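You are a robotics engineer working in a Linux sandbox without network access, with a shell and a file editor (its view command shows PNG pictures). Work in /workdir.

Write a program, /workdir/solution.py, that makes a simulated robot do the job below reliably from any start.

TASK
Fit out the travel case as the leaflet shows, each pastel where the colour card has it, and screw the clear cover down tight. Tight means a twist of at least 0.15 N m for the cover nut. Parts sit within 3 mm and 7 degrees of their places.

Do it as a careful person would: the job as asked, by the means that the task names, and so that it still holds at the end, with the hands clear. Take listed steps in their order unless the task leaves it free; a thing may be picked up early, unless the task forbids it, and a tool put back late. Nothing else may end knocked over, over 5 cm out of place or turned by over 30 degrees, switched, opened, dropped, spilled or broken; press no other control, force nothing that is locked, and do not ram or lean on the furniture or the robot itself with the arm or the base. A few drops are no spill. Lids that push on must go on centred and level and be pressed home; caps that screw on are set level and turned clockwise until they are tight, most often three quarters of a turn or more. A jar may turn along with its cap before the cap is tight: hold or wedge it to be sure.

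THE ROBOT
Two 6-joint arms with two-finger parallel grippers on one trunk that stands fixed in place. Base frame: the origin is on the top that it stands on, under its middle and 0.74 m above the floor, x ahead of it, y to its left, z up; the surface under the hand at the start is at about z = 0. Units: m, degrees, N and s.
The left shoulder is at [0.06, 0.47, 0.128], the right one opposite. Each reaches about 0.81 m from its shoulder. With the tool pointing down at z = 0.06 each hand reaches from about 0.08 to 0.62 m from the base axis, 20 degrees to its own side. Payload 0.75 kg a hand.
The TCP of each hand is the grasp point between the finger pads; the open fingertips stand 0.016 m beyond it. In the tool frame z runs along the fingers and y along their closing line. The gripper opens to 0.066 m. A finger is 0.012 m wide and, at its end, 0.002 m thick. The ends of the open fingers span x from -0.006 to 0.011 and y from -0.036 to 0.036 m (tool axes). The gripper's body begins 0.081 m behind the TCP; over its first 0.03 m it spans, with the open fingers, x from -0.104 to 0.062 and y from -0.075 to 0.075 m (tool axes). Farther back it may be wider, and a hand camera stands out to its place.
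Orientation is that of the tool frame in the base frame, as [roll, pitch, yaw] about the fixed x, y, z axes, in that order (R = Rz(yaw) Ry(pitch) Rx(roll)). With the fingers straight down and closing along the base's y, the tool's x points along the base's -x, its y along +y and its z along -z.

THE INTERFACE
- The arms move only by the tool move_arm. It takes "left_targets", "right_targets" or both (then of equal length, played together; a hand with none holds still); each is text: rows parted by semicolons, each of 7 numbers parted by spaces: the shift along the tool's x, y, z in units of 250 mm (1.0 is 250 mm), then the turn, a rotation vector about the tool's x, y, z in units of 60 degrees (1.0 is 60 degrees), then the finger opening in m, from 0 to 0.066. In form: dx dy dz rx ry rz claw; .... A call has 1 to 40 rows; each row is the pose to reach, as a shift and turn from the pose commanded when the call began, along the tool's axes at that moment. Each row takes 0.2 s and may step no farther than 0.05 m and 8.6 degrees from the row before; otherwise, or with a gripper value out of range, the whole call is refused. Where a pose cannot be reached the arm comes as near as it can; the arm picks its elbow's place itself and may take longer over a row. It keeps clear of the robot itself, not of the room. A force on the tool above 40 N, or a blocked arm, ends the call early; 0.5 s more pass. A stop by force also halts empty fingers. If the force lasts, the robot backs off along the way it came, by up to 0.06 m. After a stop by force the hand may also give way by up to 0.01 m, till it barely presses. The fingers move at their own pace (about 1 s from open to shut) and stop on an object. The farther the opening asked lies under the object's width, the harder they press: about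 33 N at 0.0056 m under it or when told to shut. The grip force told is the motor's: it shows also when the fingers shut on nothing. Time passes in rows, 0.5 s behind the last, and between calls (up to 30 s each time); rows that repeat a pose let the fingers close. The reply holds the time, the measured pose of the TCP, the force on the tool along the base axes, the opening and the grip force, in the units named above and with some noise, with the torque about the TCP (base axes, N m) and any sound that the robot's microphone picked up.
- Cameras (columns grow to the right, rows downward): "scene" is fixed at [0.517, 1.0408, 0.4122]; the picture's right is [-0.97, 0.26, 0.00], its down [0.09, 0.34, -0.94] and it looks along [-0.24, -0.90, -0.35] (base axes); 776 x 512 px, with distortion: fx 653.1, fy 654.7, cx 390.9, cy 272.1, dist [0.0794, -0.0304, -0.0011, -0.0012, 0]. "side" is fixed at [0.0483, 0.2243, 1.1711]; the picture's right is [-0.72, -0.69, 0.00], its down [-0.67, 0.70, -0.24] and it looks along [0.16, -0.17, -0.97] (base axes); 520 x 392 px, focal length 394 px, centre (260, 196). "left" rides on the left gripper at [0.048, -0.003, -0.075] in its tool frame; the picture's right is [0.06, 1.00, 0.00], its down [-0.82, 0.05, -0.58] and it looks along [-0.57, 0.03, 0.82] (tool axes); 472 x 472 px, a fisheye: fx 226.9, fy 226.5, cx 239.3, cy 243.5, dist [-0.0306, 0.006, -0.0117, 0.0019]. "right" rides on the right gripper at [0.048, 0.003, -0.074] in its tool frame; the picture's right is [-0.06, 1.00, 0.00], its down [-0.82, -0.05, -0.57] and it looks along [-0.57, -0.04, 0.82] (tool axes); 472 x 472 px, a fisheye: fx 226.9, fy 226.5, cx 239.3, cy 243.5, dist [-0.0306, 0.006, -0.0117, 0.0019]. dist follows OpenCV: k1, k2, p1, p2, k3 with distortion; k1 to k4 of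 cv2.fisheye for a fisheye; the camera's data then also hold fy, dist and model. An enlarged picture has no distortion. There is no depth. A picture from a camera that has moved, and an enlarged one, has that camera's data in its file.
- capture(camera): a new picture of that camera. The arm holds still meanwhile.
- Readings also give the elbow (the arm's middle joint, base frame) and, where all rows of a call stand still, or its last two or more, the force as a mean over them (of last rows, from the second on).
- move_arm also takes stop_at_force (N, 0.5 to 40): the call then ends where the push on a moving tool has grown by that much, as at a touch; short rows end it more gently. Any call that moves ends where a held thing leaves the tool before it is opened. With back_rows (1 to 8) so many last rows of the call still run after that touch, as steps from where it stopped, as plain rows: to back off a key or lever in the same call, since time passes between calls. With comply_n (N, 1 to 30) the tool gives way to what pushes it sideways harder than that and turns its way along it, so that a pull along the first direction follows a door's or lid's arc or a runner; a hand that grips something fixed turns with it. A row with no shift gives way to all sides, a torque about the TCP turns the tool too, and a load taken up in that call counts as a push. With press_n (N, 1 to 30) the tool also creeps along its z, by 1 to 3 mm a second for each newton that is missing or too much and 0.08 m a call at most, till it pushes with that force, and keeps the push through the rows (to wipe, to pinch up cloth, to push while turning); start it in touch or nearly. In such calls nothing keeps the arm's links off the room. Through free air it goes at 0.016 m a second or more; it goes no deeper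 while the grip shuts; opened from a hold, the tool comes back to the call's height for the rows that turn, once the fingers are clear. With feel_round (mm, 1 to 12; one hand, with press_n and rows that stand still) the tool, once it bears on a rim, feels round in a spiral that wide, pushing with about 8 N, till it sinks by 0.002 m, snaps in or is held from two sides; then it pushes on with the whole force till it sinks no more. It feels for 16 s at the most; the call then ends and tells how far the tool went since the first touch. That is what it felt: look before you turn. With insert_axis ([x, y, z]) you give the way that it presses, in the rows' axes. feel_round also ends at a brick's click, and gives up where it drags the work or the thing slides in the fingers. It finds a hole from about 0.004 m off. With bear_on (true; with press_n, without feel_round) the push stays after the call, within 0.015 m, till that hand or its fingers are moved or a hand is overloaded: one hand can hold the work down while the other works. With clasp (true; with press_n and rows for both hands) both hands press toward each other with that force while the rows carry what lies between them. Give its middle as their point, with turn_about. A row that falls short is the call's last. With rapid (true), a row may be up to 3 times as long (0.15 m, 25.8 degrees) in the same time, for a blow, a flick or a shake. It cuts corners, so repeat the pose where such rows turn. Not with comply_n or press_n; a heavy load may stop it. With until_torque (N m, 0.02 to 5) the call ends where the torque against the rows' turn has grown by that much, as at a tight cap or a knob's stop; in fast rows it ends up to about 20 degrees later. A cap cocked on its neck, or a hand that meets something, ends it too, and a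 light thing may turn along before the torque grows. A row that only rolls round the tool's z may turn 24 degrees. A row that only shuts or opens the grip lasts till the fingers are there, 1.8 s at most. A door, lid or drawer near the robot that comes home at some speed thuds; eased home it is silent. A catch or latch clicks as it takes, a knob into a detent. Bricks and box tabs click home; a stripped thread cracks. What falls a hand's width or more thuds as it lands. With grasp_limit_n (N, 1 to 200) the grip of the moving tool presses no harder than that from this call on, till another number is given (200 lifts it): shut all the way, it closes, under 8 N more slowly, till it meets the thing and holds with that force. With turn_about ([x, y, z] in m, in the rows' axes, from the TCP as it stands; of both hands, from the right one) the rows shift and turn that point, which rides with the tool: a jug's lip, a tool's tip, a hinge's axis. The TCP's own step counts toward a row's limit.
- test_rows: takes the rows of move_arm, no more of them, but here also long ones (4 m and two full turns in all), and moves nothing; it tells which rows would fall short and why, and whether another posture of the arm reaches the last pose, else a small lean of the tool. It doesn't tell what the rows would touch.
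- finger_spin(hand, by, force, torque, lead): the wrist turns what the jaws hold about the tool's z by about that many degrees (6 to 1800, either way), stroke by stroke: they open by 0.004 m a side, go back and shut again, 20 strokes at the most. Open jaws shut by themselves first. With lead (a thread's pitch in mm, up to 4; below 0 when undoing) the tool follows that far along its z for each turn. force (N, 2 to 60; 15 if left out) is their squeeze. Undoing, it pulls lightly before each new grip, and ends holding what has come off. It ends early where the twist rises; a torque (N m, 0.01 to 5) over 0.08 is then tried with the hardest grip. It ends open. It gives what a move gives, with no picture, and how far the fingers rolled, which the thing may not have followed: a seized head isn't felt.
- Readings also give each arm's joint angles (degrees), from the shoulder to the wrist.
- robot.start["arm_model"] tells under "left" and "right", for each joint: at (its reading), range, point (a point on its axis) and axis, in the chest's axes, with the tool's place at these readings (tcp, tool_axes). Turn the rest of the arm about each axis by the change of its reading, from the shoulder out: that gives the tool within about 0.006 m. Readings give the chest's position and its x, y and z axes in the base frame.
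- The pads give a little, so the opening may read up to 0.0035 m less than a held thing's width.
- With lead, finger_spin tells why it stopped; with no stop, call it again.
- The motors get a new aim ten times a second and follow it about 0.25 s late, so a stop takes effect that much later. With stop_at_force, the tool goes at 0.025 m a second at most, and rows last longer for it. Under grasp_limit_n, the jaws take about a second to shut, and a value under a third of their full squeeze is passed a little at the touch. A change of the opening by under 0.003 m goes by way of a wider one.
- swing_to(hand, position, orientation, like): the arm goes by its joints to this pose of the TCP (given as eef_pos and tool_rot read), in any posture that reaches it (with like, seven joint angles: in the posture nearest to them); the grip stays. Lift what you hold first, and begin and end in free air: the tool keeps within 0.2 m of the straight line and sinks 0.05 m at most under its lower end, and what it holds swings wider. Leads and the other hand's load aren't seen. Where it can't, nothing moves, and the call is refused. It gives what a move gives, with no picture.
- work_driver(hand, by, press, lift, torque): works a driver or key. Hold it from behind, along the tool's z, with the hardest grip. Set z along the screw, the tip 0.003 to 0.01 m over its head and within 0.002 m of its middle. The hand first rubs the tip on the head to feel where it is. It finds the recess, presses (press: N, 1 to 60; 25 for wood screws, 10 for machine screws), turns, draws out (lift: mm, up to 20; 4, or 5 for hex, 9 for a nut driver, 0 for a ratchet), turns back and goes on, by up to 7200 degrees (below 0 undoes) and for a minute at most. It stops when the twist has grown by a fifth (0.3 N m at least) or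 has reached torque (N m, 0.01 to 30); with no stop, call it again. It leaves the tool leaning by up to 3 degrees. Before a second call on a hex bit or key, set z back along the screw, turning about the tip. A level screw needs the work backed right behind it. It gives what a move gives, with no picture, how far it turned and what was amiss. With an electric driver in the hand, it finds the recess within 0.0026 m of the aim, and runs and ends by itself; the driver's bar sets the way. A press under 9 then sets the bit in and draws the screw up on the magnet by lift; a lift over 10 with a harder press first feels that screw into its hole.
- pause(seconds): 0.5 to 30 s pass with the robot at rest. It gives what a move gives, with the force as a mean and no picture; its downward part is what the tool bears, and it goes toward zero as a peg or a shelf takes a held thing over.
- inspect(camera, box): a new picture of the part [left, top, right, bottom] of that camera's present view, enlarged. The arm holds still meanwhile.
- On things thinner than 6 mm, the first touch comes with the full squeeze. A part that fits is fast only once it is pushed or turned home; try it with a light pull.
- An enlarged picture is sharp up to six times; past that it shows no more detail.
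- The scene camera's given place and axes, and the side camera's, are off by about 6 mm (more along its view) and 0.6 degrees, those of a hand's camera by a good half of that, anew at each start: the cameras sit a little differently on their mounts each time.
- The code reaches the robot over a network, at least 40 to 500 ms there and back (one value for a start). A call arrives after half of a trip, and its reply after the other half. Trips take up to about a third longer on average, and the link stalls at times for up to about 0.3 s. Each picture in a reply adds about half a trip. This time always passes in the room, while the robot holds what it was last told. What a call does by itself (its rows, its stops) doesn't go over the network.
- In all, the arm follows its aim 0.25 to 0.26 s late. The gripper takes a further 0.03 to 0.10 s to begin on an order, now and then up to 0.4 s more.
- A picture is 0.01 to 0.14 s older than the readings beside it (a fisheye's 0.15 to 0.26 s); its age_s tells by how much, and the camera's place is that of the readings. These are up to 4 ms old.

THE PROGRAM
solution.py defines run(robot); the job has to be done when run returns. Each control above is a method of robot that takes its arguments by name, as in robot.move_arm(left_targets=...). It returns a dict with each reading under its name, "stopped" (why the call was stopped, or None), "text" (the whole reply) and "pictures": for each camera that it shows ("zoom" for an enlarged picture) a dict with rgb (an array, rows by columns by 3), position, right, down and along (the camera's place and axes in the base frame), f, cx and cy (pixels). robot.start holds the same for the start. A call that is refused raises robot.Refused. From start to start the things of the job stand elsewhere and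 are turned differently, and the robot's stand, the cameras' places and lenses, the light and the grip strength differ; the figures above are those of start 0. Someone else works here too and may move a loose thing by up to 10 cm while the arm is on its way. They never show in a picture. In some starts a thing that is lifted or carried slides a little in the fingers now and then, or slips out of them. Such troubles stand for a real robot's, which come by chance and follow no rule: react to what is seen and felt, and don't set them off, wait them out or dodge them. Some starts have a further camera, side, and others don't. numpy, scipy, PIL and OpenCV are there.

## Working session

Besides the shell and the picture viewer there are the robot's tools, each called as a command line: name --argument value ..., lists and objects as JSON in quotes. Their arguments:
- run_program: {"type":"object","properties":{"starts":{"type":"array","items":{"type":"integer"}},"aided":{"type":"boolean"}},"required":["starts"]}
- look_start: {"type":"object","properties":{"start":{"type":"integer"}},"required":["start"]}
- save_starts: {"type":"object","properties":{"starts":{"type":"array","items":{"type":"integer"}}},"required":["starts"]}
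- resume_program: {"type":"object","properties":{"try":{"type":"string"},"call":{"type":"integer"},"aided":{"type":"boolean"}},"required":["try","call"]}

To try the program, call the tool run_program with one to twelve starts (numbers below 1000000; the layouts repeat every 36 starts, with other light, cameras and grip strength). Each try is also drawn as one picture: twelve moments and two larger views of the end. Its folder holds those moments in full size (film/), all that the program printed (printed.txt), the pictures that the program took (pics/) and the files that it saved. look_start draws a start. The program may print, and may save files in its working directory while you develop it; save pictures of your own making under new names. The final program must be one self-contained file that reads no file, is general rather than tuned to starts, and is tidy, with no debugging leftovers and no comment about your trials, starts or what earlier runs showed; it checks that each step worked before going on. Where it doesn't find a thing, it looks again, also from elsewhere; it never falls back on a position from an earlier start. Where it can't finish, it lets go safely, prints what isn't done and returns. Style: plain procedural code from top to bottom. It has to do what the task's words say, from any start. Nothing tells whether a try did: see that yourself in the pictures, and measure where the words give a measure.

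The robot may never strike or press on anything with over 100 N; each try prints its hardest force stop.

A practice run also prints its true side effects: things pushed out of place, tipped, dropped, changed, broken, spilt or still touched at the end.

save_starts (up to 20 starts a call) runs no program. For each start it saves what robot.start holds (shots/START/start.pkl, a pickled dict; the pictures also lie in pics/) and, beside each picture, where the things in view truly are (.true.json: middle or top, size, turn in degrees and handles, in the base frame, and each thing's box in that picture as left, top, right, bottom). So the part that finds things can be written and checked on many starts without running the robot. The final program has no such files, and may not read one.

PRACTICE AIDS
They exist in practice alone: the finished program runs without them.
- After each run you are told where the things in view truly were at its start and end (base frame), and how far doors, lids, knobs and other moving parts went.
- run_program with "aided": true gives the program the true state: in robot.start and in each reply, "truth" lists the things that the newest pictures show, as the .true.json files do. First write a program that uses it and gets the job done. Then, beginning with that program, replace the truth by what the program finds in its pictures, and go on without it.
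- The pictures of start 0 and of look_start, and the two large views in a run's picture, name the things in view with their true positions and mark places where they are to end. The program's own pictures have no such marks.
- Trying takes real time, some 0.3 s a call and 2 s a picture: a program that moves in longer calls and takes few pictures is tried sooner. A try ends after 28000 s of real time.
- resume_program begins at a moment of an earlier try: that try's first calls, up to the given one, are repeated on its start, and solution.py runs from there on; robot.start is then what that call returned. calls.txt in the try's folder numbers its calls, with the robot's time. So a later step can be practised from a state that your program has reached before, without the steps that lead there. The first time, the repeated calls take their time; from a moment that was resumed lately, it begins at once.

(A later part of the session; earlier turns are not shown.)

```bash
cd /workdir && cat src/70_plan.py src/75_survey.py
```

```text
# ---------------------------------------------------------------- choosing grips and ways

JOINT_RANGE = np.array([[-125, -35, 15, -100, 15, -166], [125, 77, 152, 100, 121, 166]]) * DEG
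PAD = np.array([3.8, 0, 12]) * MM


def obstacles(world, moving=None):
    """All that is known to stand in the room, the table first, as the frames and half sizes of boxes."""
    bodies = [(world["case"], np.concatenate([CASE_BOXES, CASE_FITTINGS, *world["fitted"].values()])), (np.eye(4), ROBOT_BOXES),
              (world["rack"], solid("rack")), (world["tray"], TRAY_BOXES)]
    bodies += [(pose, np.array([[0, height + 0.01, -width / 2 - 0.008, width / 2 + 0.008, -0.1, 0.004]])) for pose, width, height in world["boards"]]
    bodies += [(thing["pose"], solid(thing["kind"])) for thing in world["loose"] if thing is not moving]
    frames = [inv(pose @ shift(*(box[0:6:2] + box[1:6:2]) / 2)) for pose, boxes in bodies for box in boxes]
    return np.array(frames), np.concatenate([(boxes[:, 1:6:2] - boxes[:, 0:6:2]) / 2 for _, boxes in bodies])


def gaps(room, points):
    """How far the nearest of the points stays from each obstacle."""
    frames, halves = room
    return (abs(frames[:, :3, :3] @ np.transpose(points) + frames[:, :3, 3:]) - halves[..., None]).max(1).min(1)


def grips(kind):
    """The ways to hold a thing: the tool's pose in the thing's frame, the width held, the opening before, a cost and
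    whether it can be fitted like that. Where room is short, the fingers may come at a pastel askew and turn it as they shut."""
    length, width, _ = SIZE[MARK[kind]]
    yaws = {"pastel": (0, 90, 180, 270), "divider": (0, 180), "cover": (75, 105, 255, 285), "nut": range(0, 360, 30)}[kind]
    tips = {"pastel": (8.5, 13), "divider": (11.5,), "cover": (6,), "nut": (4,)}[kind]
    found = []
    for yaw, lean, tip in itertools.product(yaws, np.arange(-30, 41, 10) * DEG, tips):
        across = length if yaw % 180 else width
        height = (tip + 4 * np.cos(lean) + 5.6 * abs(np.sin(lean))) * MM
        tool = down(0, 0, height, yaw * DEG, lean) @ shift(*-PAD * [kind != "nut", 1, 1])
        grip = {"tool": tool, "approach": tool, "width": across, "opening": across + 11 * MM,
                "cost": (4 if lean > 0 else 16) * lean ** 2 + 6 * (tip > tips[0]) + 2 * (across > width),
                "fits": across == width and not (kind == "nut" and lean)}
        skews = (-35, -20, 20, 35) if kind == "pastel" and across == width and tip == tips[0] else ()
        found += [grip] + [{**grip, "approach": turn("z", skew * DEG) @ tool, "opening": across + (11 + 0.35 * abs(skew)) * MM,
                            "cost": grip["cost"] + abs(skew) / 4, "fits": False} for skew in skews]
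    return found


def strain(arm, tool):
    """How awkward it is for the arm to come down to this pose; infinite where it can't, or would lie across the trunk."""
    wrist = tool[:3, 3] - HAND * tool[:3, 2]
    if norm(wrist - arm["shoulder"]) > UPPER_ARM + FOREARM or wrist[0] < 0.085 and wrist[1] * arm["side"] < 0:
        return np.inf
    q = np.array([joints(arm, shift(z=lift) @ tool) for lift in (0, max(TRAVEL_HEIGHT - tool[2, 3], 0))])
    if (q < JOINT_RANGE[0]).any() or (q > JOINT_RANGE[1]).any():
        return np.inf
    return 8 * max(0.95 - q[0, 2], 0) ** 2 + q[0, 3] ** 2 + 0.05 * q[0, 5] ** 2


def within_reach(arm, tool):
    """The pose, drawn toward the shoulder as far as needed."""
    x, y, z = tool[:3, 3] - HAND * tool[:3, 2] - arm["shoulder"]
    excess = max(1 - np.sqrt(0.585 ** 2 - z ** 2) / np.hypot(x, y), 0)
    return shift(-excess * x, -excess * y) @ tool


def effort(room, arm, tool, opening):
    """The cost of having the tool at this pose, with the fingers so wide."""
    cost = strain(arm, tool)
    if cost == np.inf:
        return cost
    gap = gaps(room, apply(tool, np.concatenate(hand_bodies(opening)))).min()
    return cost + np.interp(gap / MM, (-1, 0, 2, 6), (20, 8, 0.6, 0), left=np.inf)


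def holds(world, room, kind, pose):
    """Each arm and grip that can hold a thing at this pose, with its cost, the easiest first."""
    found = [(grip["cost"] + effort(room, arm, pose @ grip["approach"], grip["opening"]), arm, grip)
             for grip in grips(kind) for arm in world["arms"]]
    return sorted((hold for hold in found if hold[0] < np.inf), key=lambda hold: hold[0])


def direct_move(room, firsts, goals):
    """The cheapest way to one of the goals in one grip: its cost, the arm, the grip and the goal."""
    moves = [(cost + effort(room, arm, goal @ grip["tool"], grip["opening"]), arm, grip, goal) for cost, arm, grip in firsts for goal in goals]
    return min(moves, key=lambda move: move[0], default=[np.inf])


def move_by_table(room, firsts, lasts):
    """The first half of the cheapest way on which the thing is laid on the table and taken up anew."""
    spots = [point for point in grid(np.arange(0.09, 0.46, 0.025), np.arange(-0.4, 0.41, 0.025)).reshape(-1, 3) if gaps(room, [point])[1:].min() > 0.034]
    spots = sorted(spots, key=lambda point: norm(point - [0.2, 0, 0]))[:50]
    moves = []
    for point, yaw in itertools.product(spots, np.arange(0, 360, 30) * DEG):
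        spot = flat(*point, yaw)
        halves = [min(((cost + strain(arm, spot @ grip["tool"]), arm, grip) for cost, arm, grip in options[:8]), key=lambda half: half[0], default=[np.inf])
                  for options in (firsts, lasts)]
        moves.append((halves[0][0] + halves[1][0], spot, halves))
    for cost, spot, halves in sorted(moves, key=lambda move: move[0]):
        if cost < np.inf and all(effort(room, arm, spot @ grip["tool"], grip["opening"]) < strain(arm, spot @ grip["tool"]) + 0.4 for _, arm, grip in halves):
            return cost, *halves[0][1:], spot
    return [np.inf]


def way_through(arm, poses):
    """Poses from each of these to the next, by the joints but at a steadily changing height."""
    way = []
    for start, end in zip(poses, poses[1:]):
        leg = by_joints(arm, start, end, 0.032)
        way += [shift(z=z - pose[2, 3]) @ pose for pose, z in zip(leg, np.linspace(start[2, 3], end[2, 3], len(leg) + 1)[1:])]
    return way


def other_arm(world, arm):
    return next(other for other in world["arms"] if other is not arm)


def resting_pose(arm):
    return down(0.33, 0.45 * arm["side"], 0.23, 0, -10 * DEG)


def park(arm):
    if apart(tool_of(arm), resting_pose(arm)) > 0.03 or tool_of(arm)[2, 3] < 0.2:
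        rise(arm)
        aside = max(0.25, tool_of(arm)[1, 3] * arm["side"])
        follow(arm, way_through(arm, [tool_of(arm), down(0.3, aside * arm["side"], 0.2), resting_pose(arm)]))


def draw_clear(world, arm):
    """Carry what the hand holds low over the table, to the nearest spot where it can rise clear of the arm's base."""
    thing = arm["load"]
    room, points = obstacles(world), points_on(thing["kind"], np.eye(4))
    start = level(thing["pose"], thing["pose"][2, 3] + 20 * MM)

    def merit(end):
        low, high = (min(gaps(room, apply(pose, points)).min() for pose in way)
                     for way in (straight(start, end, 0.02, 10), [shift(z=z) @ end for z in (0.03, 0.06)]))
        return 3 * min(low, 5 * MM) + min(high, 20 * MM) - 0.1 * apart(start, end) - 0.01 * abs(yaw_of(inv(start) @ end))

    moves = itertools.product(np.arange(-20, 101, 20) * MM, np.arange(-100, 101, 25) * MM, np.arange(-60, 61, 20) * DEG)
    end = max((shift(x, y) @ start @ turn("z", yaw) for x, y, yaw in moves), key=merit)
    dbg("draw clear", (end - start)[:2, 3] / MM, round(yaw_of(inv(start) @ end) / DEG), round(merit(end) / MM))  #D
    way = straight(tool_of(arm) @ thing["held"], start, 7 * MM) + straight(start, end, 0.01, 4)
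    follow(arm, [pose @ inv(thing["held"]) for pose in way])
    thing["pose"] = shift(z=-20 * MM) @ end


def travel(world, arm, tool):
    """Rise, cross over on the clearest way and come down to the pose, with the other arm out of the way."""
    park(other_arm(world, arm))
    rise(arm)
    room, points = obstacles(world), np.concatenate(hand_bodies(arm["opening"]))
    if arm["load"]:
        points = np.r_[points, points_on(arm["load"]["kind"], arm["load"]["held"])]
    start, end = raised(tool_of(arm)), raised(tool)
    detours = [[down(x, y * arm["side"], z, yaw_of(pose) + np.pi) for pose in (start, end)]
               for x, y, z in ((0.36, 0.2, 0.1), (0.25, 0.15, 0.1), (0.33, 0.33, 0.1), (0.3, 0.2, 0.16))]
    best = -np.inf, []
    for detour in [[]] + detours:
        way = way_through(arm, [start, *detour, end])
        gap = min((gaps(room, apply(pose, points)).min() for pose in way[:-1]), default=1)
        best = max(best, (gap, way), key=lambda entry: entry[0])
        if gap > 8 * MM:
            break
    dbg("travel", arm["name"], "gap", round(best[0] / MM), len(detour), len(best[1]))  #D
    if best[0] < -3 * MM:
        raise Trouble("there is no clear way")
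    follow(arm, best[1] + [end] + straight(end, tool, 0.012))
# ---------------------------------------------------------------- looking the table over

LOOKOUTS = ((0.49, 0.40, 0.25, 0, 10), (0.45, 0.17, 0.28, 0, 30), (0.43, 0.12, 0.22, 0, 0), (0.26, 0.06, 0.2, -60, 0),
            (0.09, 0.13, 0.2, -80, 0), (0.14, 0.22, 0.2, -70, -15), (0.28, 0.26, 0.2, -20, -10), (0.33, 0.45, 0.23, 0, -10))


def look_around(world):
    """Views of the whole table from high above, by one hand after the other."""
    views = []
    for arm in world["arms"]:
        park(arm)
    for arm in world["arms"]:
        arm["opening"] = OPEN
        for x, y, z, yaw, lean in LOOKOUTS:
            follow(arm, way_through(arm, [tool_of(arm), down(x, y * arm["side"], z, yaw * arm["side"] * DEG, lean * DEG)]))
            views.append(look(arm))
    return views


def survey(world):
    """Find the fixtures and calibrate the arms. Gives the views that were taken."""
    views = look_around(world)
    for arm in world["arms"]:
        calibrate_mount(arm, [view for view in views if view["arm"] is arm])
    for view in map(posed, views):
        score, pose = rough_case(view)
        seen = sight_case(world, view, pose, spread(10, 2), (16, 6)) if score > 0.45 else None
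        if seen is not None:
            world["case"] = seen
    if "case" not in world:
        raise Trouble("the case is not in sight")
    calibrate(world)
    views = [posed(view) for view in views]
    world["boards"] = find_boards(views)
    world["colours"] = read_card(views, world["boards"][0][0])
    world["rack"] = find_rack(world, views)
    world["tray"] = find_tray(world, views)
    world["loose"] = [{"kind": "divider", "pose": world["rack"] @ shift(0, y, RACK_FLOOR)} for y in ROW_X]
    for arm in world["arms"]:
        for x, y, z, yaw, lean in ((-0.06, 0.06, 0.12, 0, 0), (0, 0.05, 0.11, -90, 15), (0, 0.13, 0.1, -170, 0)):
            travel(world, arm, within_reach(arm, world["case"] @ down(x, y * arm["side"], z, yaw * arm["side"] * DEG, lean * DEG)))
            sight_case(world, look(arm), world["case"], spread(3, 0.7), (6,))
    calibrate(world)
    return [posed(view) for view in views]


def take_stock(world, views):
    """Note where the parts lie that are still to be fitted."""
    world["loose"] = [thing for thing in world["loose"] if thing["kind"] == "divider" or in_case(world, thing["pose"])]
    wanted = [place["kind"] for place in world["to do"]]
    for thing in world["loose"]:
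        wanted.remove(thing["kind"])
    found = [thing for kind in sorted(set(wanted) - {"divider"}) for thing in find_loose(world, views, kind)]
    for thing in found:
        thing["evidence"] -= 0.25 * sum(apart(thing["pose"], pose) < 10 * MM for pose in world["vacant"])
    for thing in sorted(found, key=lambda thing: -thing["evidence"]):
        if thing["kind"] in wanted and all(apart(thing["pose"], other["pose"]) > 17 * MM for other in world["loose"]):
            if thing["kind"] == "cover":
                thing["pose"] = cover_around(nearest_views(views, thing["pose"], 6), thing["pose"])
            wanted.remove(thing["kind"])
            world["loose"].append(thing)
    world["stock taken"] = True
    dbg("STOCK missing", wanted, [(t["kind"], round(float(t["evidence"]), 2)) for t in world["loose"][-3:] if "evidence" in t], len(found))  #D


def choices(world, place):
    """The loose things that belong at the place. Pastels are shared out among all open pockets by their colours."""
    things = [thing for thing in world["loose"] if thing["kind"] == place["kind"]]
    if place["kind"] != "pastel" or not things:
        return things
    pockets = [other for other in world["to do"] if other["kind"] == "pastel"]
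    unlike = unlikeness([thing["colour"] for thing in things], [world["colours"][pocket["field"]] for pocket in pockets])
    return [things[i] for i, j in zip(*linear_sum_assignment(np.minimum(unlike, 0.4))) if pockets[j] is place and unlike[i, j] < 0.3]
```

```bash
cd /workdir && cat src/60_find.py
```

```text
# ---------------------------------------------------------------- finding the things

CELL = 2 * MM
TABLE_X, TABLE_Y = np.arange(-0.07, 0.7, CELL), np.arange(-0.575, 0.69, CELL)
CARD, LEAFLET = (0.303, 0.216), (0.426, 0.303)
CARD_FIELDS = [(up, across) for across in (102, 34, -34, -102) for up in (66, 108, 150)]
KNOB_TINT, NUT_TINT = np.array([0.55, 0.42, 0.33]), np.array([1, 0.85, 0.3])
PASTEL_TINTS = {"red": (0.93, 0.27, 0.32), "orange": (1.07, 0.64, 0.32), "yellow": (1.1, 1.01, 0.3), "blue": (0.27, 0.43, 0.94),
                "purple": (0.55, 0.34, 0.8), "pink": (1.06, 0.73, 0.91), "brown": (0.56, 0.37, 0.27), "green": (0.39, 0.72, 0.33),
                "teal": (0.26, 0.79, 0.84), "black": (0.24, 0.23, 0.25), "grey": (0.7, 0.71, 0.77), "white": (1.1, 1.12, 1.14)}


def grid(xs, ys, z=0.0):
    return np.stack(np.broadcast_arrays(xs[:, None], ys[None], z), -1)


def edge_map(views, z):
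    """The edges that the views show at this height over the table, as products xx, 2 xy and yy of a capped gradient."""
    total, weights = 0, 1e-3
    for view in views:
        image, seen = from_above(view, TABLE_X, TABLE_Y, z)
        along_x, along_y = np.gradient(np.log(image + 40), axis=(0, 1))
        xx, xy, yy = ((a * b).sum(2) for a, b in ((along_x, along_x), (along_x, along_y), (along_y, along_y)))
        eye = view["camera"][:3, 3]
        weight = seen * (eye[2] / ((TABLE_X[:, None] - eye[0]) ** 2 + (TABLE_Y - eye[1]) ** 2 + eye[2] ** 2)) ** 4
        total, weights = total + np.dstack([xx, 2 * xy, yy]) * (weight / (xx + yy + 0.028 ** 2))[..., None], weights + weight
    return np.float32(total / weights[..., None])


def edge_along(edges, start, end):
    """For each cell of an edge map, how well an edge runs along the line between these offsets from it."""
    points = line_edges(start, end, 100)
    span = int(max(norm(start), norm(end)) / CELL) + 2
    x, y = (np.maximum(1 - abs(points[:, [axis]] / CELL - np.arange(-span, span + 1)), 0) for axis in (0, 1))
    cos, sin = points[0, 3:5]
    return cv2.filter2D(edges @ np.float32([sin * sin - 0.3, -sin * cos, cos * cos - 0.3]), -1, np.float32(x.T @ y / 70))


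def outline(kind):
    """The lines around a thing's top, which is a rectangle or else a circle."""
    x, y, _ = SIZE[kind] / 2
    corners = ring_edges(1.04 * x, 0, 8)[:, :3] if x == y else np.array([[x, y, 0], [0, y, 0], [-x, y, 0], [-x, -y, 0], [0, -y, 0], [x, -y, 0]])
    return np.stack([corners, np.roll(corners, 1, 0)], 1)


def matches(edges, usable, lines, degrees, most):
    """The poses, at any of these turns, at which all the lines lie on edges, with their scores and the best first."""
    scores = np.array([np.mean([np.log(np.maximum(edge_along(edges, *line), 0) + 0.1) for line in apply(turn("z", yaw * DEG), lines)], 0)
                       for yaw in degrees])
    best = np.exp(scores.max(0)) * usable
    rows, columns = np.nonzero((best == ndimage.maximum_filter(best, 11)) & (best > 0.2))
    order = np.argsort(-best[rows, columns])[:most]
    return [(best[i, j], flat(TABLE_X[i], TABLE_Y[j], 0, degrees[scores[:, i, j].argmax()] * DEG))
            for i, j in zip(rows[order], columns[order])]


def nearest_views(views, pose, count):
    """The nearest views that show all around the pose."""
    points = apply(pose, ring_edges(15 * MM, 10 * MM, 8)[:, :3])
    showing = [view for view in views if (sample(view["free"], project(view, points)) > 2).all()]
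    return sorted(showing, key=lambda view: norm(eye_in(view, pose)))[:count]


def tint(view, pose, kind):
    """The colour of a thing's top as a share of that of the table around it."""
    length, width, height = SIZE[kind]
    top = ring_edges(1, height, 16)[:, :3] * [0.33 * length, 0.28 * width, 1]
    around = project(view, apply(pose, np.concatenate([ring_edges(1, 0, 40)[:, :3] * (SIZE[kind] / 2 + gap) for gap in (0.022, 0.03, 0.04)])))
    ground = sample(view["image"], around)[sample(view["free"], around) > 2]
    return np.median(sample(view["image"], project(view, apply(pose, top))), 0) / np.percentile(ground, 65, axis=0)


def unlikeness(tints, names):
    """How much each tint differs from each named colour. Brightness counts less, as the light may be patchy."""
    difference = np.array(tints)[:, None] - [PASTEL_TINTS[name] for name in names]
    return norm(difference - 0.65 * difference.mean(2, keepdims=True), axis=2)


def outside(pose, half, points):
    """How far points lie outside a box about this pose; negative within."""
    excess = abs(apply(inv(pose), points)) - half
    return norm(np.maximum(excess, 0), axis=-1) + np.minimum(excess.max(-1), 0)


def board_prints(views, pose, ups, acrosses):
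    """What each view shows on a grid in the plane of a board, and where it shows that well."""
    points = apply(pose, grid(ups, acrosses))
    images, seen = [], []
    for view in views:
        pixels, ray = project(view, points), view["camera"][:3, 3] - points
        images.append(sample(view["image"], pixels))
        seen.append((sample(view["free"], pixels) > 3) & (ray @ pose[:3, 2] > 0.5 * norm(ray, axis=2)))
    return np.array(images), np.float32(seen)


def find_board(views, y, width, height):
    """The leaning board near y, as the plane on which the views agree about the print. Its pose is at the middle of
    its foot, with x up the board and z out of its face."""
    step = 3 * MM

    def plane(values):
        return flat(values[0] / 100, y, 0, values[1] * 5 * DEG) @ turn("y", -60 * DEG)

    def agreement(values, blur, reach):
        images, seen = board_prints(views, plane(values), np.arange(0.02, height, step), np.arange(-reach, reach, step))
        fine, coarse = (ndimage.gaussian_filter(np.log(images[..., 2] + 20) * seen, (0, size, size))
                        / (ndimage.gaussian_filter(seen, (0, size, size)) + 1e-6) for size in (blur, 3 * blur))
        detail = (fine - coarse) * seen
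        return detail.sum(0) ** 2 - (detail ** 2).sum(0), (detail ** 2).sum(0), seen.sum(0)

    def cost(values, blur):
        shared, energy, count = agreement(values, blur, 0.45 * width)
        return -shared.sum() / ((energy * (count - 1)).sum() + 1e-6)

    views = sorted(views, key=lambda view: abs(view["camera"][1, 3] - y) + 0.3 * abs(view["camera"][1, 2]))[:5]
    values = min(itertools.product(np.arange(44, 66, 1.5), range(-4, 5, 2)), key=lambda values: cost(values, 2))
    for blur in (2, 0.7):
        simplex = values + np.eye(3, 2) * blur / 2
        values = minimize(cost, values, (blur,), "Nelder-Mead", options={"initial_simplex": simplex, "xatol": 0.05, "fatol": 1}).x
    shared, _, count = agreement(values, 0.7, width)
    printed = np.clip(np.maximum(shared / (count * (count - 1) + 1e-6), 0).mean(0), 0, 0.003)
    window = np.convolve(np.ones(round((width - 0.02) / step)), np.ones(5))
    dbg("board", values, cost(values, 0.7))  #D
    return plane(values) @ shift(y=np.convolve(printed, window, "same").argmax() * step - width)


def find_boards(views):
    """The colour card and the leaflet, each as its pose, width and height."""
    card = find_board(views, -0.15, *CARD)
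    fields = [(up - 16, up + 16, across - 28, across + 28) for up, across in CARD_FIELDS] + [(38, 177.5, -141.7, 141.7)]
    edges = np.concatenate([box_edges(boxes_mm((*field, -0.1, 0, 1)), 12 * MM) for field in fields])
    fits = [fit_pose(facing_views(views, card)[:4], lambda eye: edges, card @ shift(y=y), spread([3, 10, 3], [1.5, 0.3, 1]), (14, 5))
            for y in np.arange(-115, 116, 23) * MM]
    fit = max(fits, key=lambda fit: fit["share"])
    dbg("card shares", np.array([fit["share"] for fit in fits]))  #D
    dbg_fit("card", facing_views(views, card)[:1], lambda eye: edges, fit, card)  #D
    views = [masked(view, [apply(fit["pose"], edges[:, :3] * [1.25, 1.1, 1])]) for view in views]
    return [(fit["pose"], *CARD), (find_board(views, 0.3, *LEAFLET), *LEAFLET)]


def facing_views(views, card):
    """The views in the order of how well they show the card."""
    ups, acrosses = np.linspace(0.04, 0.18, 9), np.linspace(-0.14, 0.14, 15)
    return sorted(views, key=lambda view: -board_prints([view], card, ups, acrosses)[1].mean() / norm(eye_in(view, card)) ** 0.3)


def read_card(views, card):
    """The name of the colour in each field of the card."""
    colours, names = [], list(PASTEL_TINTS)
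    for up, across in CARD_FIELDS:
        acrosses = np.linspace(across - 22, across + 22, 20) * MM
        images, seen = board_prints(views, card, (up + np.array([-11, -10, 10, 11])) * MM, acrosses)
        paper, clear = board_prints(views, card, np.linspace(9, 32, 8) * MM, acrosses)
        shares = [np.median(image[part > 0], 0) / np.percentile(white[rest > 0], 80, axis=0)
                  for image, part, white, rest in zip(images, seen, paper, clear) if part.mean() > 0.5 and rest.mean() > 0.3]
        if not shares:
            raise Trouble("the colour card can't be read")
        colours.append(np.median(shares, 0))
    dbg("CARD", unlikeness(colours, names).diagonal(), linear_sum_assignment(unlikeness(colours, names) ** 2)[1])  #D
    return [names[k] for k in linear_sum_assignment(unlikeness(colours, names) ** 2)[1]]


def open_table(world, margin):
    """Which cells of the table lie so far from the fixtures."""
    points = grid(TABLE_X, TABLE_Y)
    fixtures = [(world["case"], (0.082, 0.161, 1)), (world["case"] @ shift(-0.08), (0.022, 0.055, 1))]
    fixtures += [(flat(*pose[:2, 3], 0, yaw_of(pose)) @ shift(0.2), (0.2, width / 2, 1)) for pose, width, _ in world["boards"]]
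    fixtures += [(world["rack"], (0.035, 0.044, 1))] if "rack" in world else []
    fixtures += [(shift(*arm["shoulder"]) @ shift(-0.1), (0.17, 0.085, 1)) for arm in world["arms"]]
    return np.all([outside(pose, half, points) > margin for pose, half in fixtures], 0) & (norm(points, axis=-1) > 0.055)


def fit_boxes(views, boxes, found):
    """The best fit of a body on the table, from any of these matches."""
    edges = box_edges(boxes, 4 * MM)
    fits = [fit_pose(nearest_views(views, pose, 4), lambda eye: unhidden(edges, boxes, eye), pose, spread([6, 6, 0.2], [0.05, 0.05, 3]), (9, 3))
            for _, pose in found if nearest_views(views, pose, 1)]
    dbg("boxes", [round(float(fit["share"]), 2) for fit in fits])  #D
    if not fits:
        raise Trouble("the rack or the tray is not in sight")
    return level(max(fits, key=lambda fit: fit["share"])["pose"], 0)


def find_rack(world, views):
    """The rack, by the tops of its three dividers."""
    lines = np.concatenate([outline("divider") + [0, y, 0] for y in ROW_X])
    poses = matches(edge_map(views, 26 * MM), open_table(world, 35 * MM), lines, range(0, 180, 6), 2)
    return fit_boxes(views, np.r_[solid("rack"), boxes_mm(*[(-63, 63, y - 2.5, y + 2.5, 4, 26.6, 2) for y in ROW_X / MM])], poses)


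def find_tray(world, views):
    return fit_boxes(views, TRAY_BOXES, matches(edge_map(views, 11 * MM), open_table(world, 0.1), outline("tray"), range(-20, 21, 2), 2))


def cover_around(views, knob):
    """The cover's pose about its knob: the turn at which its outline is a step to a darker tint."""
    outline = box_edges(solid("cover"), 4 * MM)
    outline = outline[outline[:, 2] < MM, :3]
    outward = np.sign(outline) * (abs(outline) > SIZE["cover"] / 2) * 3 * MM
    poses = [flat(*knob[:3, 3], yaw) for yaw in np.arange(0, 180, 0.5) * DEG]
    score = 0
    for view in views:
        pixels = [project(view, np.array([apply(pose, outline + side * outward + [0, 0, 1.5 * MM]) for pose in poses])) for side in (1, -1)]
        seen = np.all([sample(view["free"], part) > 2 for part in pixels], 0)
        outer, inner = (np.log(sample(view["image"], part)[..., 0] + 5) for part in pixels)
        score = score + (seen * np.interp(outer - inner, (-0.3, -0.06, 0.06, 0.2, 0.4), (0, -1, 1, 1, 0))).sum(1)
    dbg("cover score", round(score.max()), round(np.roll(score, -score.argmax())[40:-40].max()))  #D
    return poses[score.argmax()]


def in_case(world, pose):
    return outside(world["case"], (0.069, 0.148, 1), pose[:3, 3]) < 0


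def floor_under(world, pose):
    return TRAY_FLOOR if outside(world["tray"], SIZE["tray"] * [0.5, 0.5, 9], pose[:3, 3]) < 0 else 0.0


def recognise(world, views, kind, expected, doubt):
    """What the views show of a thing of this kind near the pose: its pose, its colour and the evidence for it."""
    fit = fit_pose(views, SHAPE[kind], expected, doubt, (8, 3))
    thing = {"kind": kind, "pose": fit["pose"], "evidence": 0}
    for view in views if len(views) == 1 and fit["count"] > 20 else nearest_views(views, fit["pose"], 1):
        colour = tint(view, fit["pose"], MARK[kind])
        unlike = {"pastel": norm([*PASTEL_TINTS.values()] - colour, axis=1).min(), "cover": norm(colour - KNOB_TINT),
                  "nut": norm(colour / colour[0] - NUT_TINT), "divider": 0}[kind]
        thing.update(colour=colour, evidence=fit["share"] + min(0.5 * norm(colour - 1), 0.3) - 2 * max(unlike - 0.17, 0))
    if len(views) == 1: dbg_fit(kind, views, SHAPE[kind], fit, expected); dbg("   evidence", round(thing["evidence"], 2), thing.get("colour"))  #D
    return thing


def find_loose(world, views, kind):
    """All that looks like a thing of this kind on the open table."""
    mark = MARK[kind]
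    degrees = range(0, 180, 12) if kind == "pastel" else [0]
    found = []
    for score, pose in matches(edge_map(views, SIZE[mark][2] + MM), open_table(world, 6 * MM), outline(mark), degrees, 20):
        if score > 0.5 and nearest_views(views, pose, 1):
            thing = recognise(world, nearest_views(views, pose, 2), kind, level(pose, floor_under(world, pose)), spread([3, 3, 1], [0.1, 0.1, 8]))
            found.append({**thing, "evidence": thing["evidence"] + 2 * (score - 0.7)})
    return [thing for thing in found if thing["evidence"] > 0.5]
```

```bash
cd /workdir && cat build.sh dev.py exp.py sum.sh sd.sh ed.py; cat exp2.py
```

```text
#!/bin/bash
# build.sh dev [exp.py] | final
cd /workdir
join(){ for f in "$@"; do cat $f; echo; echo; done; }
if [ "$1" = final ]; then join src/*.py | grep -v '#D$' | python3 -c "import sys;print(sys.stdin.read().rstrip())" > solution.py
else (join src/*.py $2; cat dev.py) > solution.py; fi
python3 -c "import ast;ast.parse(open('/workdir/solution.py').read())" && wc -l solution.py


import pickle, time, traceback
LOG=[];TXT=[];FITS=[];KEEP={}
np.set_printoptions(precision=2,suppress=True,linewidth=200)
U=np.array([1e3]*3+[180/np.pi]*3)
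def dbg(*a): TXT.append('%d '%(len(LOG)-1)+' '.join(str(x) for x in a))
def dbg_fit(name,views,shape,fit,expected):
    dbg('fit#%d'%len(FITS),name,fit['count'],round(fit['share'],2),untwist(inv(expected)@fit['pose'])*U)
    v=views[-1]
    FITS.append((name,{k:x for k,x in v.items() if k in('rgb','f','fy','cx','cy','dist','model','camera','tool')},np.packbits(v['free']>0),apply(fit['pose'],shape(eye_in(v,fit['pose']))[:,:3]).astype(np.float32),fit['pose'],expected))
class Spy:
    def __init__(s,r): s.r=r;s.start=r.start;s.Refused=r.Refused;LOG.append(('start',{},r.start))
    def __getattr__(s,n):
        def f(**k):
            try: x=getattr(s.r,n)(**k)
            except s.Refused as e: LOG.append((n,k,str(e)));dbg('REFUSED',n,e);raise
            LOG.append((n,k,{a:b for a,b in x.items() if a!='pictures'}))
            if x.get('stopped'): dbg('STOPPED',x['stopped'])
            for a in x:
                if 'sound' in a or 'hear' in a: dbg('SOUND',a,x[a])
            return x
        return f
_run=run
_ts=take_stock
def slim(v): return {**{k:x for k,x in v.items() if k not in('image','free','field','arm')},'hand':v['arm']['name']}
def take_stock(world,views):
    import copy
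    KEEP.setdefault('stock',[]).append((copy.deepcopy({**world,'arms':[{**a,'robot':None} for a in world['arms']]}),[slim(v) for v in views]));_ts(world,views)
def run(robot):
    t=time.time()
    try: _run(Spy(robot))
    except Exception: dbg(traceback.format_exc());raise
    finally:
        dbg('real time',round(time.time()-t),'cpu',round(time.process_time()))
        pickle.dump(LOG,open('log.pkl','wb'));pickle.dump((FITS,KEEP),open('fits.pkl','wb'));open('dbg.txt','w').write('\n'.join(TXT)+'\n')
_lp=list_places
SUB=(0,1,2,9,12,13)
def list_places():
    P=_lp();return [P[i] for i in SUB]
_ts0=take_stock
def take_stock(world,views):
    td=world['to do'];world['to do']=[p for p in _lp() if p['name'] not in world['fitted']];_ts0(world,views);world['to do']=td
_ins=insert;BAD=set()
def insert(world,arm,seat):
    n=world['to do'][0]['name']
    if arm['load']['kind']=='pastel' and n not in BAD and len(BAD)<2:
        BAD.add(n);r=np.random.default_rng(int(arm['reading'][0,3]*1e5));h=HOME['pastel'];HOME['pastel']=1
        s=shift(x=r.choice([-1,1])*r.uniform(3,5)*MM) if r.random()<.7 else shift(y=r.choice([-1,1])*r.uniform(3,6)*MM)
        dbg('MISPLACE',s[:2,3]/MM)
        try: _ins(world,arm,seat@s)
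        finally: HOME['pastel']=h
    else: _ins(world,arm,seat)
#!/bin/bash
for d in /workdir/runs/$1_start*/; do echo "== $(basename $d) $(tail -1 $d/dbg.txt) lineups $(grep -c 'line up' $d/dbg.txt) $(cut -c1-90 $d/printed.txt)"; grep "TROUBLE\|DROPPED\|Error\|REFUSED" $d/dbg.txt | tr -s ' ' | cut -c1-110 | head -${2:-6}; done
#!/bin/bash
# sd.sh run from to
awk -v a=$2 -v b=$3 '$1+0>=a && $1+0<=b' /workdir/runs/$1/dbg.txt | tr -s ' ' | cut -c1-170
import re,glob
def sub(old,new):
    hits=[f for f in glob.glob('/workdir/src/*.py') if old in open(f).read()]
    assert len(hits)==1 and open(hits[0]).read().count(old)==1,(old,hits)
    s=open(hits[0]).read();open(hits[0],'w').write(s.replace(old,new))
def fn(name,new=''):
    "replace (or delete) a top-level function"
    for f in glob.glob('/workdir/src/*.py'):
        s=open(f).read();m=re.search(r'^def %s\(.*?(?=^\S|\Z)'%name,s.replace('def %s('%name,'def %s('%name),re.S|re.M)
        if m:
            tail='\n\n\n' if m.end()<len(s) else '\n'
            out=s[:m.start()]+(new.strip('\n')+tail if new else '')+s[m.end():]
            open(f,'w').write(out.rstrip('\n')+'\n');return
    raise KeyError(name)
def run(robot):
    F,K=pickle.load(open('/workdir/runs/020_start3/fits.pkl','rb'));world=K['stock'][0][0]
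    for a in world['arms']: a['robot']=robot;note(a,robot.start)
    arm=min(world['arms'],key=lambda a:a['reading'][2,3]);lose_step(arm);arm['slack']=STICTION*[0,1,1,0,0,0];h=arm['name']
    def st(tag):
        r=LOG[-1][2];dbg(tag,tool_of(arm)[:3,3]/MM,'q6',round(joints(arm,arm['reading'])[5]/DEG,1),'w',arm['width'],r[h+'_grasp_force'],r[h+'_force'],r[h+'_torque'][2])
    def roll(to,step,sink=0,**o):
        by=to*DEG-joints(arm,arm['reading'])[5];c=arm['command'];P=paced(lambda s:c@flat(0,0,sink*s,by*s),1,step)
        try: send(arm,P+P[-1:],**o);return False
        except Trouble: return True
    st('start');goal=tool_of(arm)[:3,3];zmin=goal[2]-.006
    for k in range(11):
        set_fingers(arm,0,14)
        s=roll(155,8.4,.0009*(k>0),until_torque=.1);st('turned')
        if s: break
        goal=np.r_[tool_of(arm)[:2,3],max(goal[2]-.0009,zmin)]
        set_fingers(arm,.036);roll(-155,22);st('back')
        send(arm,[shift(*.7*(goal-tool_of(arm)[:3,3]))@arm['command']]*3);st('centred')
    set_fingers(arm,.036);roll(-60,22);st('back')
    for sg in (1,-1):
      set_fingers(arm,0);st('shut')
      for k in range(16):
        send(arm,[arm['command']@turn('z',sg*2.5*DEG)]*3);T=[LOG[-1][2][h+'_torque'][2]]+[robot.pause(seconds=.5)[h+'_torque'][2] for _ in range(3)]
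        dbg('step',round(joints(arm,arm['reading'])[5]/DEG,1),arm['width'],T)
      set_fingers(arm,.036);st('open')
    rise(arm);st('up')
```

```bash
cd /workdir && for s in 23 30 19; do echo == $s; grep -n "stroke\|TWISTS\|SEAT nut\|STOPPED\|LEFT nut\|TROUBLE" runs/026_start$s/dbg.txt | tr -s ' ' | cut -d: -f2- | cut -c1-200; done
```

```text
== 23
680 LEFT nut 4.4
682 stroke [377.93 239.97 55.45] 53 0.0226 0.11 5.8
687 stroke [375.83 241.43 51.75] 53 0.0226 0.07 0.5
692 STOPPED stopped in row 32 (left hand): the torque grew by the amount asked; the commanded pose is now the measured one
692 stroke [375.94 240.95 51.7 ] 53 0.0226 -0.05 0.9
715 TWISTS 22.7 [0.07, 0.09, 0.05] [ 0.03 0.05 0.05 0.02 0.01 0.01 -0.01 0.01 0.1 0. 0.02 0.06 0.03 0.03 0.04 -0.01]
718 stroke [377.34 241.07 51.69] 53 0.0226 0.12 0.8
723 stroke [377.03 241.03 51.42] 53 0.0226 0.15 0.7
728 stroke [378.33 241.04 51.47] 53 0.0226 0.09 0.2
733 stroke [377.21 241.52 51.74] 53 0.0229 0.07 2.1
738 STOPPED stopped in row 29 (left hand): the torque grew by the amount asked; the commanded pose is now the measured one
738 stroke [377.31 241.81 51.72] 53 0.0229 -0.07 -0.3
761 TWISTS 22.7 [0.08, 0.11, 0.06] [0.02 0.04 0.04 0.06 0.07 0.1 0.09 0.12 0.18 0.21 0.25 0.2 0.14 0.16 0.13 0.05]
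768 SEAT nut 0.84 [ 0.62 0.91 1.55 -0.5 -0.61 -0. ]
778 STOPPED stopped in row 15 (left hand): the held thing left the tool; the commanded pose is now the measured one
778 stroke [386.14 254.99 52.98] 53 0.0 -0.05 0.2
780 STOPPED stopped in row 7 (left hand): the force on the tool passed its limit at 54 N (the readings are from after the stop); the commanded pose is now the measured one
787 SEAT nut 0.77 [ 0.27 -0.99 1.92 -0.1 -0.35 -0.03]
797 STOPPED stopped in row 3 (left hand): the torque grew by the amount asked; the commanded pose is now the measured one
797 stroke [377.86 240.33 54.79] 53 0.0229 -0.1 0.3
815 TWISTS 22.9 [0.02, 0.04, 0.03] [0.21 0.26 0.29 0.33 0.25 0.24 0.18 0.22 0.26 0.24 0.41]
822 SEAT nut 0.76 [ 1.37 -0.33 0.08 -0.56 -0.3 0.01]
870 LEFT nut 6.6
872 stroke [380.14 -36.03 59.58] 53 0.0226 0.04 4.9
877 stroke [380.59 -39.43 52.62] 53 0.0229 0.12 0.4
882 STOPPED stopped in row 33 (right hand): the torque grew by the amount asked; the commanded pose is now the measured one
882 stroke [380.26 -38.22 50.7 ] 53 0.0229 -0.15 3.3
905 TWISTS 23.6 [0.07, 0.03, 0.06] [0.05 0.05 0.02 0.03 0.04 0.06 0.03 0.05 0.05 0.01 0.05 0.05 0.07 0.06 0.06 0.06]
908 stroke [380.07 -38.63 51.9 ] 53 0.0226 0.12 3.4
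913 stroke [380.26 -37.72 50.91] 53 0.0229 0.08 4.2
918 STOPPED stopped in row 26 (right hand): the torque grew by the amount asked; the commanded pose is now the measured one
918 stroke [379.56 -37.73 50.7 ] 53 0.0229 -0.14 4.7
941 TWISTS 23.0 [0.03, 0.08, 0.09] [ 0.04 0. 0.02 0.02 -0.01 0.03 -0.03 0.06 -0.02 0.06 -0.02 -0.01 0.01 0.01 0.06 0.03]
944 stroke [379.77 -38.33 51. ] 53 0.0226 0.09 1.3
949 stroke [379.56 -37.73 51.1 ] 53 0.0229 0.08 1.0
954 STOPPED stopped in row 6 (right hand): the torque grew by the amount asked; the commanded pose is now the measured one
954 stroke [379.16 -37.44 51.3 ] 53 0.0226 -0.15 5.2
977 TWISTS 23.3 [0.05, 0.06, 0.04] [0.16 0.23 0.21 0.26 0.28 0.23 0.19 0.08 0.18 0.19 0.19 0.27 0.34 0.18 0.11 0.12]
984 SEAT nut 0.8 [ 0.15 -0.08 0.96 -0.25 -0.74 -0. ]
== 30
326 TROUBLE the fingers missed the pastel
742 LEFT nut 6.7
744 stroke [386.27 235.92 60.32] 53 0.0225 0.09 4.7
749 stroke [383.65 235.99 56.57] 53 0.0225 0.11 3.6
754 stroke [385.38 235.72 55.51] 53 0.0225 0.07 1.7
759 stroke [384.77 235.7 54.79] 53 0.0225 0.05 0.6
764 stroke [384.69 235.81 53.8 ] 53 0.023 0.1 1.7
769 stroke [384.89 235.81 52.7 ] 53 0.023 0.1 0.1
774 stroke [384.59 235.81 51.89] 53 0.0225 0.12 0.8
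779 STOPPED stopped in row 25 (left hand): the torque grew by the amount asked; the commanded pose is now the measured one
779 stroke [385.1 235.71 51.6 ] 53 0.0225 -0.21 -0.7
802 TWISTS 23.1 [0.08, 0.1, 0.01] [ 0.09 0.18 0.15 0.19 0.2 0.19 0.19 0.04 0.09 0.18 0.17 0.1 0.27 0.14 -0. 0.08]
805 STOPPED stopped in row 3 (left hand): the torque grew by the amount asked; the commanded pose is now the measured one
805 stroke [378.07 232.17 51.7 ] 53 0.019 -0.04 1.1
828 TWISTS 23.2 [0.08, 0.08, 0.1] [ 0.1 0.05 -0.01 -0.09 -0.02 0.2 0.19 0.17 0.14 0.13 0.04 0.16 0.09 0.12 0. 0.03]
831 STOPPED stopped in row 7 (left hand): the held thing left the tool; the commanded pose is now the measured one
831 stroke [369.82 240.71 51.07] 53 0.0 -0.06 1.2
840 TWISTS 16.8 [-0.46, -0.31, -0.39] [0.43 0.41]
843 stroke [373.65 257.24 49.95] 53 0.0 0.07 0.7
855 TWISTS 16.6 [-0.3, -0.27, -0.22] [0.24 0.24 0.26 0.35 0.32]
862 SEAT nut 0.82 [ 1.93 0.12 -0.05 -0.4 -0.26 -0. ]
912 LEFT nut 6.2
914 stroke [384.28 -40.34 56.41] 53 0.0225 0.07 2.7
919 stroke [384.15 -41.68 53.93] 53 0.0225 0.08 0.5
924 stroke [384.22 -41.07 51.64] 53 0.0225 0.1 3.4
929 stroke [384.14 -41.79 50.45] 53 0.0225 0.08 0.1
934 stroke [384.05 -41.47 50.48] 53 0.0225 0.09 0.3
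939 stroke [383.76 -41.88 50.68] 53 0.0225 0.1 0.4
944 stroke [384.14 -40.87 51.36] 53 0.023 0.06 0.1
949 STOPPED stopped in row 28 (right hand): the torque grew by the amount asked; the commanded pose is now the measured one
949 stroke [385.17 -41.96 53.49] 53 0.0227 -0.18 1.6
972 TWISTS 23.7 [0.14, 0.07, 0.05] [0.08 0.12 0.18 0.16 0.08 0.05 0.04 0.1 0.08 0.16 0.11 0.3 0.11 0. 0.06 0.22]
975 STOPPED stopped in row 4 (right hand): the torque grew by the amount asked; the commanded pose is now the measured one
975 stroke [389.23 -49.18 53.68] 53 0.0188 -0.31 0.2
998 TWISTS 22.8 [0.07, 0.06, 0.07] [0. 0.02 0.04 0.11 0.19 0.15 0.09 0.17 0.14 0.12 0.05 0.27 0.22 0.25 0.27 0.22]
1005 SEAT nut 0.85 [ 0.51 -0.42 1.21 -0.34 0.08 0.01]
== 19
220 TROUBLE the pastel is not where it was
753 LEFT nut 6.7
755 stroke [332.6 240.33 56.93] 53 0.023 0.06 2.5
760 stroke [330.03 241.4 53.26] 53 0.0228 0.08 2.5
765 stroke [331.49 240.59 52.61] 53 0.0223 0.08 -0.1
770 stroke [330.26 241.24 51.64] 53 0.0228 0.1 0.9
775 stroke [330.98 241.08 51.02] 53 0.023 0.05 -0.8
780 stroke [330.06 241.55 50.35] 53 0.0226 0.11 -0.1
785 stroke [330.06 241.44 50.66] 53 0.0226 0.07 0.4
790 STOPPED stopped in row 21 (left hand): the torque grew by the amount asked; the commanded pose is now the measured one
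790 stroke [331.5 240.88 51.13] 53 0.0226 -0.18 0.0
805 TWISTS 33.2 [0.05, 0.1, 0.07] [0.06 0.12 0.15 0.18 0.23 0.24 0.33 0.32]
812 SEAT nut 0.82 [-0.07 0.51 1.75 -0.11 0.16 -0. ]
821 STOPPED stopped in row 3 (left hand): the torque grew by the amount asked; the commanded pose is now the measured one
821 stroke [331.42 241.89 54.48] 53 0.0226 -0.14 -0.9
830 TWISTS 32.9 [0.03, 0.04, 0.02] [0.38 0.33]
833 STOPPED stopped in row 3 (left hand): the torque grew by the amount asked; the commanded pose is now the measured one
833 stroke [331.92 242.28 54.18] 53 0.0228 -0.23 -1.0
842 TWISTS 33.0 [0.0, 0.02, 0.05] [0.36 0.36]
845 STOPPED stopped in row 3 (left hand): the torque grew by the amount asked; the commanded pose is now the measured one
845 stroke [332.03 241.78 54.09] 53 0.023 -0.24 -0.6
854 TWISTS 33.1 [0.05, 0.08, 0.01] [0.36 0.34]
857 STOPPED stopped in row 4 (left hand): the torque grew by the amount asked; the commanded pose is now the measured one
857 stroke [333.02 243.06 54.19] 53 0.0226 -0.23 -1.0
866 TWISTS 33.6 [0.08, 0.05, 0.02] [0.33 0.36]
869 STOPPED stopped in row 4 (left hand): the torque grew by the amount asked; the commanded pose is now the measured one
869 stroke [334.02 244.13 53.9 ] 53 0.0228 -0.22 -0.1
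878 TWISTS 32.5 [0.03, 0.04, 0.03] [0.35 0.35]
885 SEAT nut 0.76 [ 1.51 0.7 -0.02 -0.55 -0.42 -0. ]
894 STOPPED stopped in row 4 (left hand): the torque grew by the amount asked; the commanded pose is now the measured one
894 stroke [332.61 242.43 51.77] 53 0.0226 -0.19 -0.1
903 TWISTS 33.3 [0.06, 0.04, 0.02] [0.33 0.38]
906 STOPPED stopped in row 2 (left hand): the torque grew by the amount asked; the commanded pose is now the measured one
906 stroke [332.82 242.63 52.06] 53 0.023 -0.18 0.3
915 TWISTS 32.7 [0.02, 0.09, 0.05] [0.31 0.35]
918 STOPPED stopped in row 5 (left hand): the torque grew by the amount asked; the commanded pose is now the measured one
918 stroke [334.3 244.29 52.18] 53 0.0228 -0.19 0.3
927 TWISTS 33.3 [0.01, 0.08, 0.03] [0.32 0.33]
930 STOPPED stopped in row 3 (left hand): the torque grew by the amount asked; the commanded pose is now the measured one
930 stroke [333.49 243.98 52.58] 53 0.023 -0.2 -0.5
946 TWISTS 33.4 [0.1, 0.07, 0.03] [0.29 0.36 0.25 0.26 0.19 0.13 0.07 0.18 0.3 ]
953 SEAT nut 0.78 [-0.14 0.51 1.72 -0.16 -0.36 -0.01]
963 STOPPED stopped in row 3 (left hand): the torque grew by the amount asked; the commanded pose is now the measured one
963 stroke [332.33 241.66 53.14] 53 0.023 -0.15 0.1
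972 TWISTS 33.0 [0.05, 0.05, 0.04] [0.31 0.31]
975 STOPPED stopped in row 2 (left hand): the torque grew by the amount asked; the commanded pose is now the measured one
975 stroke [332.32 238.74 53.59] 53 0.0226 -0.13 -0.3
985 TWISTS 32.8 [0.05, 0.02, 0.04] [0.28 0.31 0.31]
992 SEAT nut 0.61 [-0.87 0.85 2.43 -0.42 -0.82 0. ]
```

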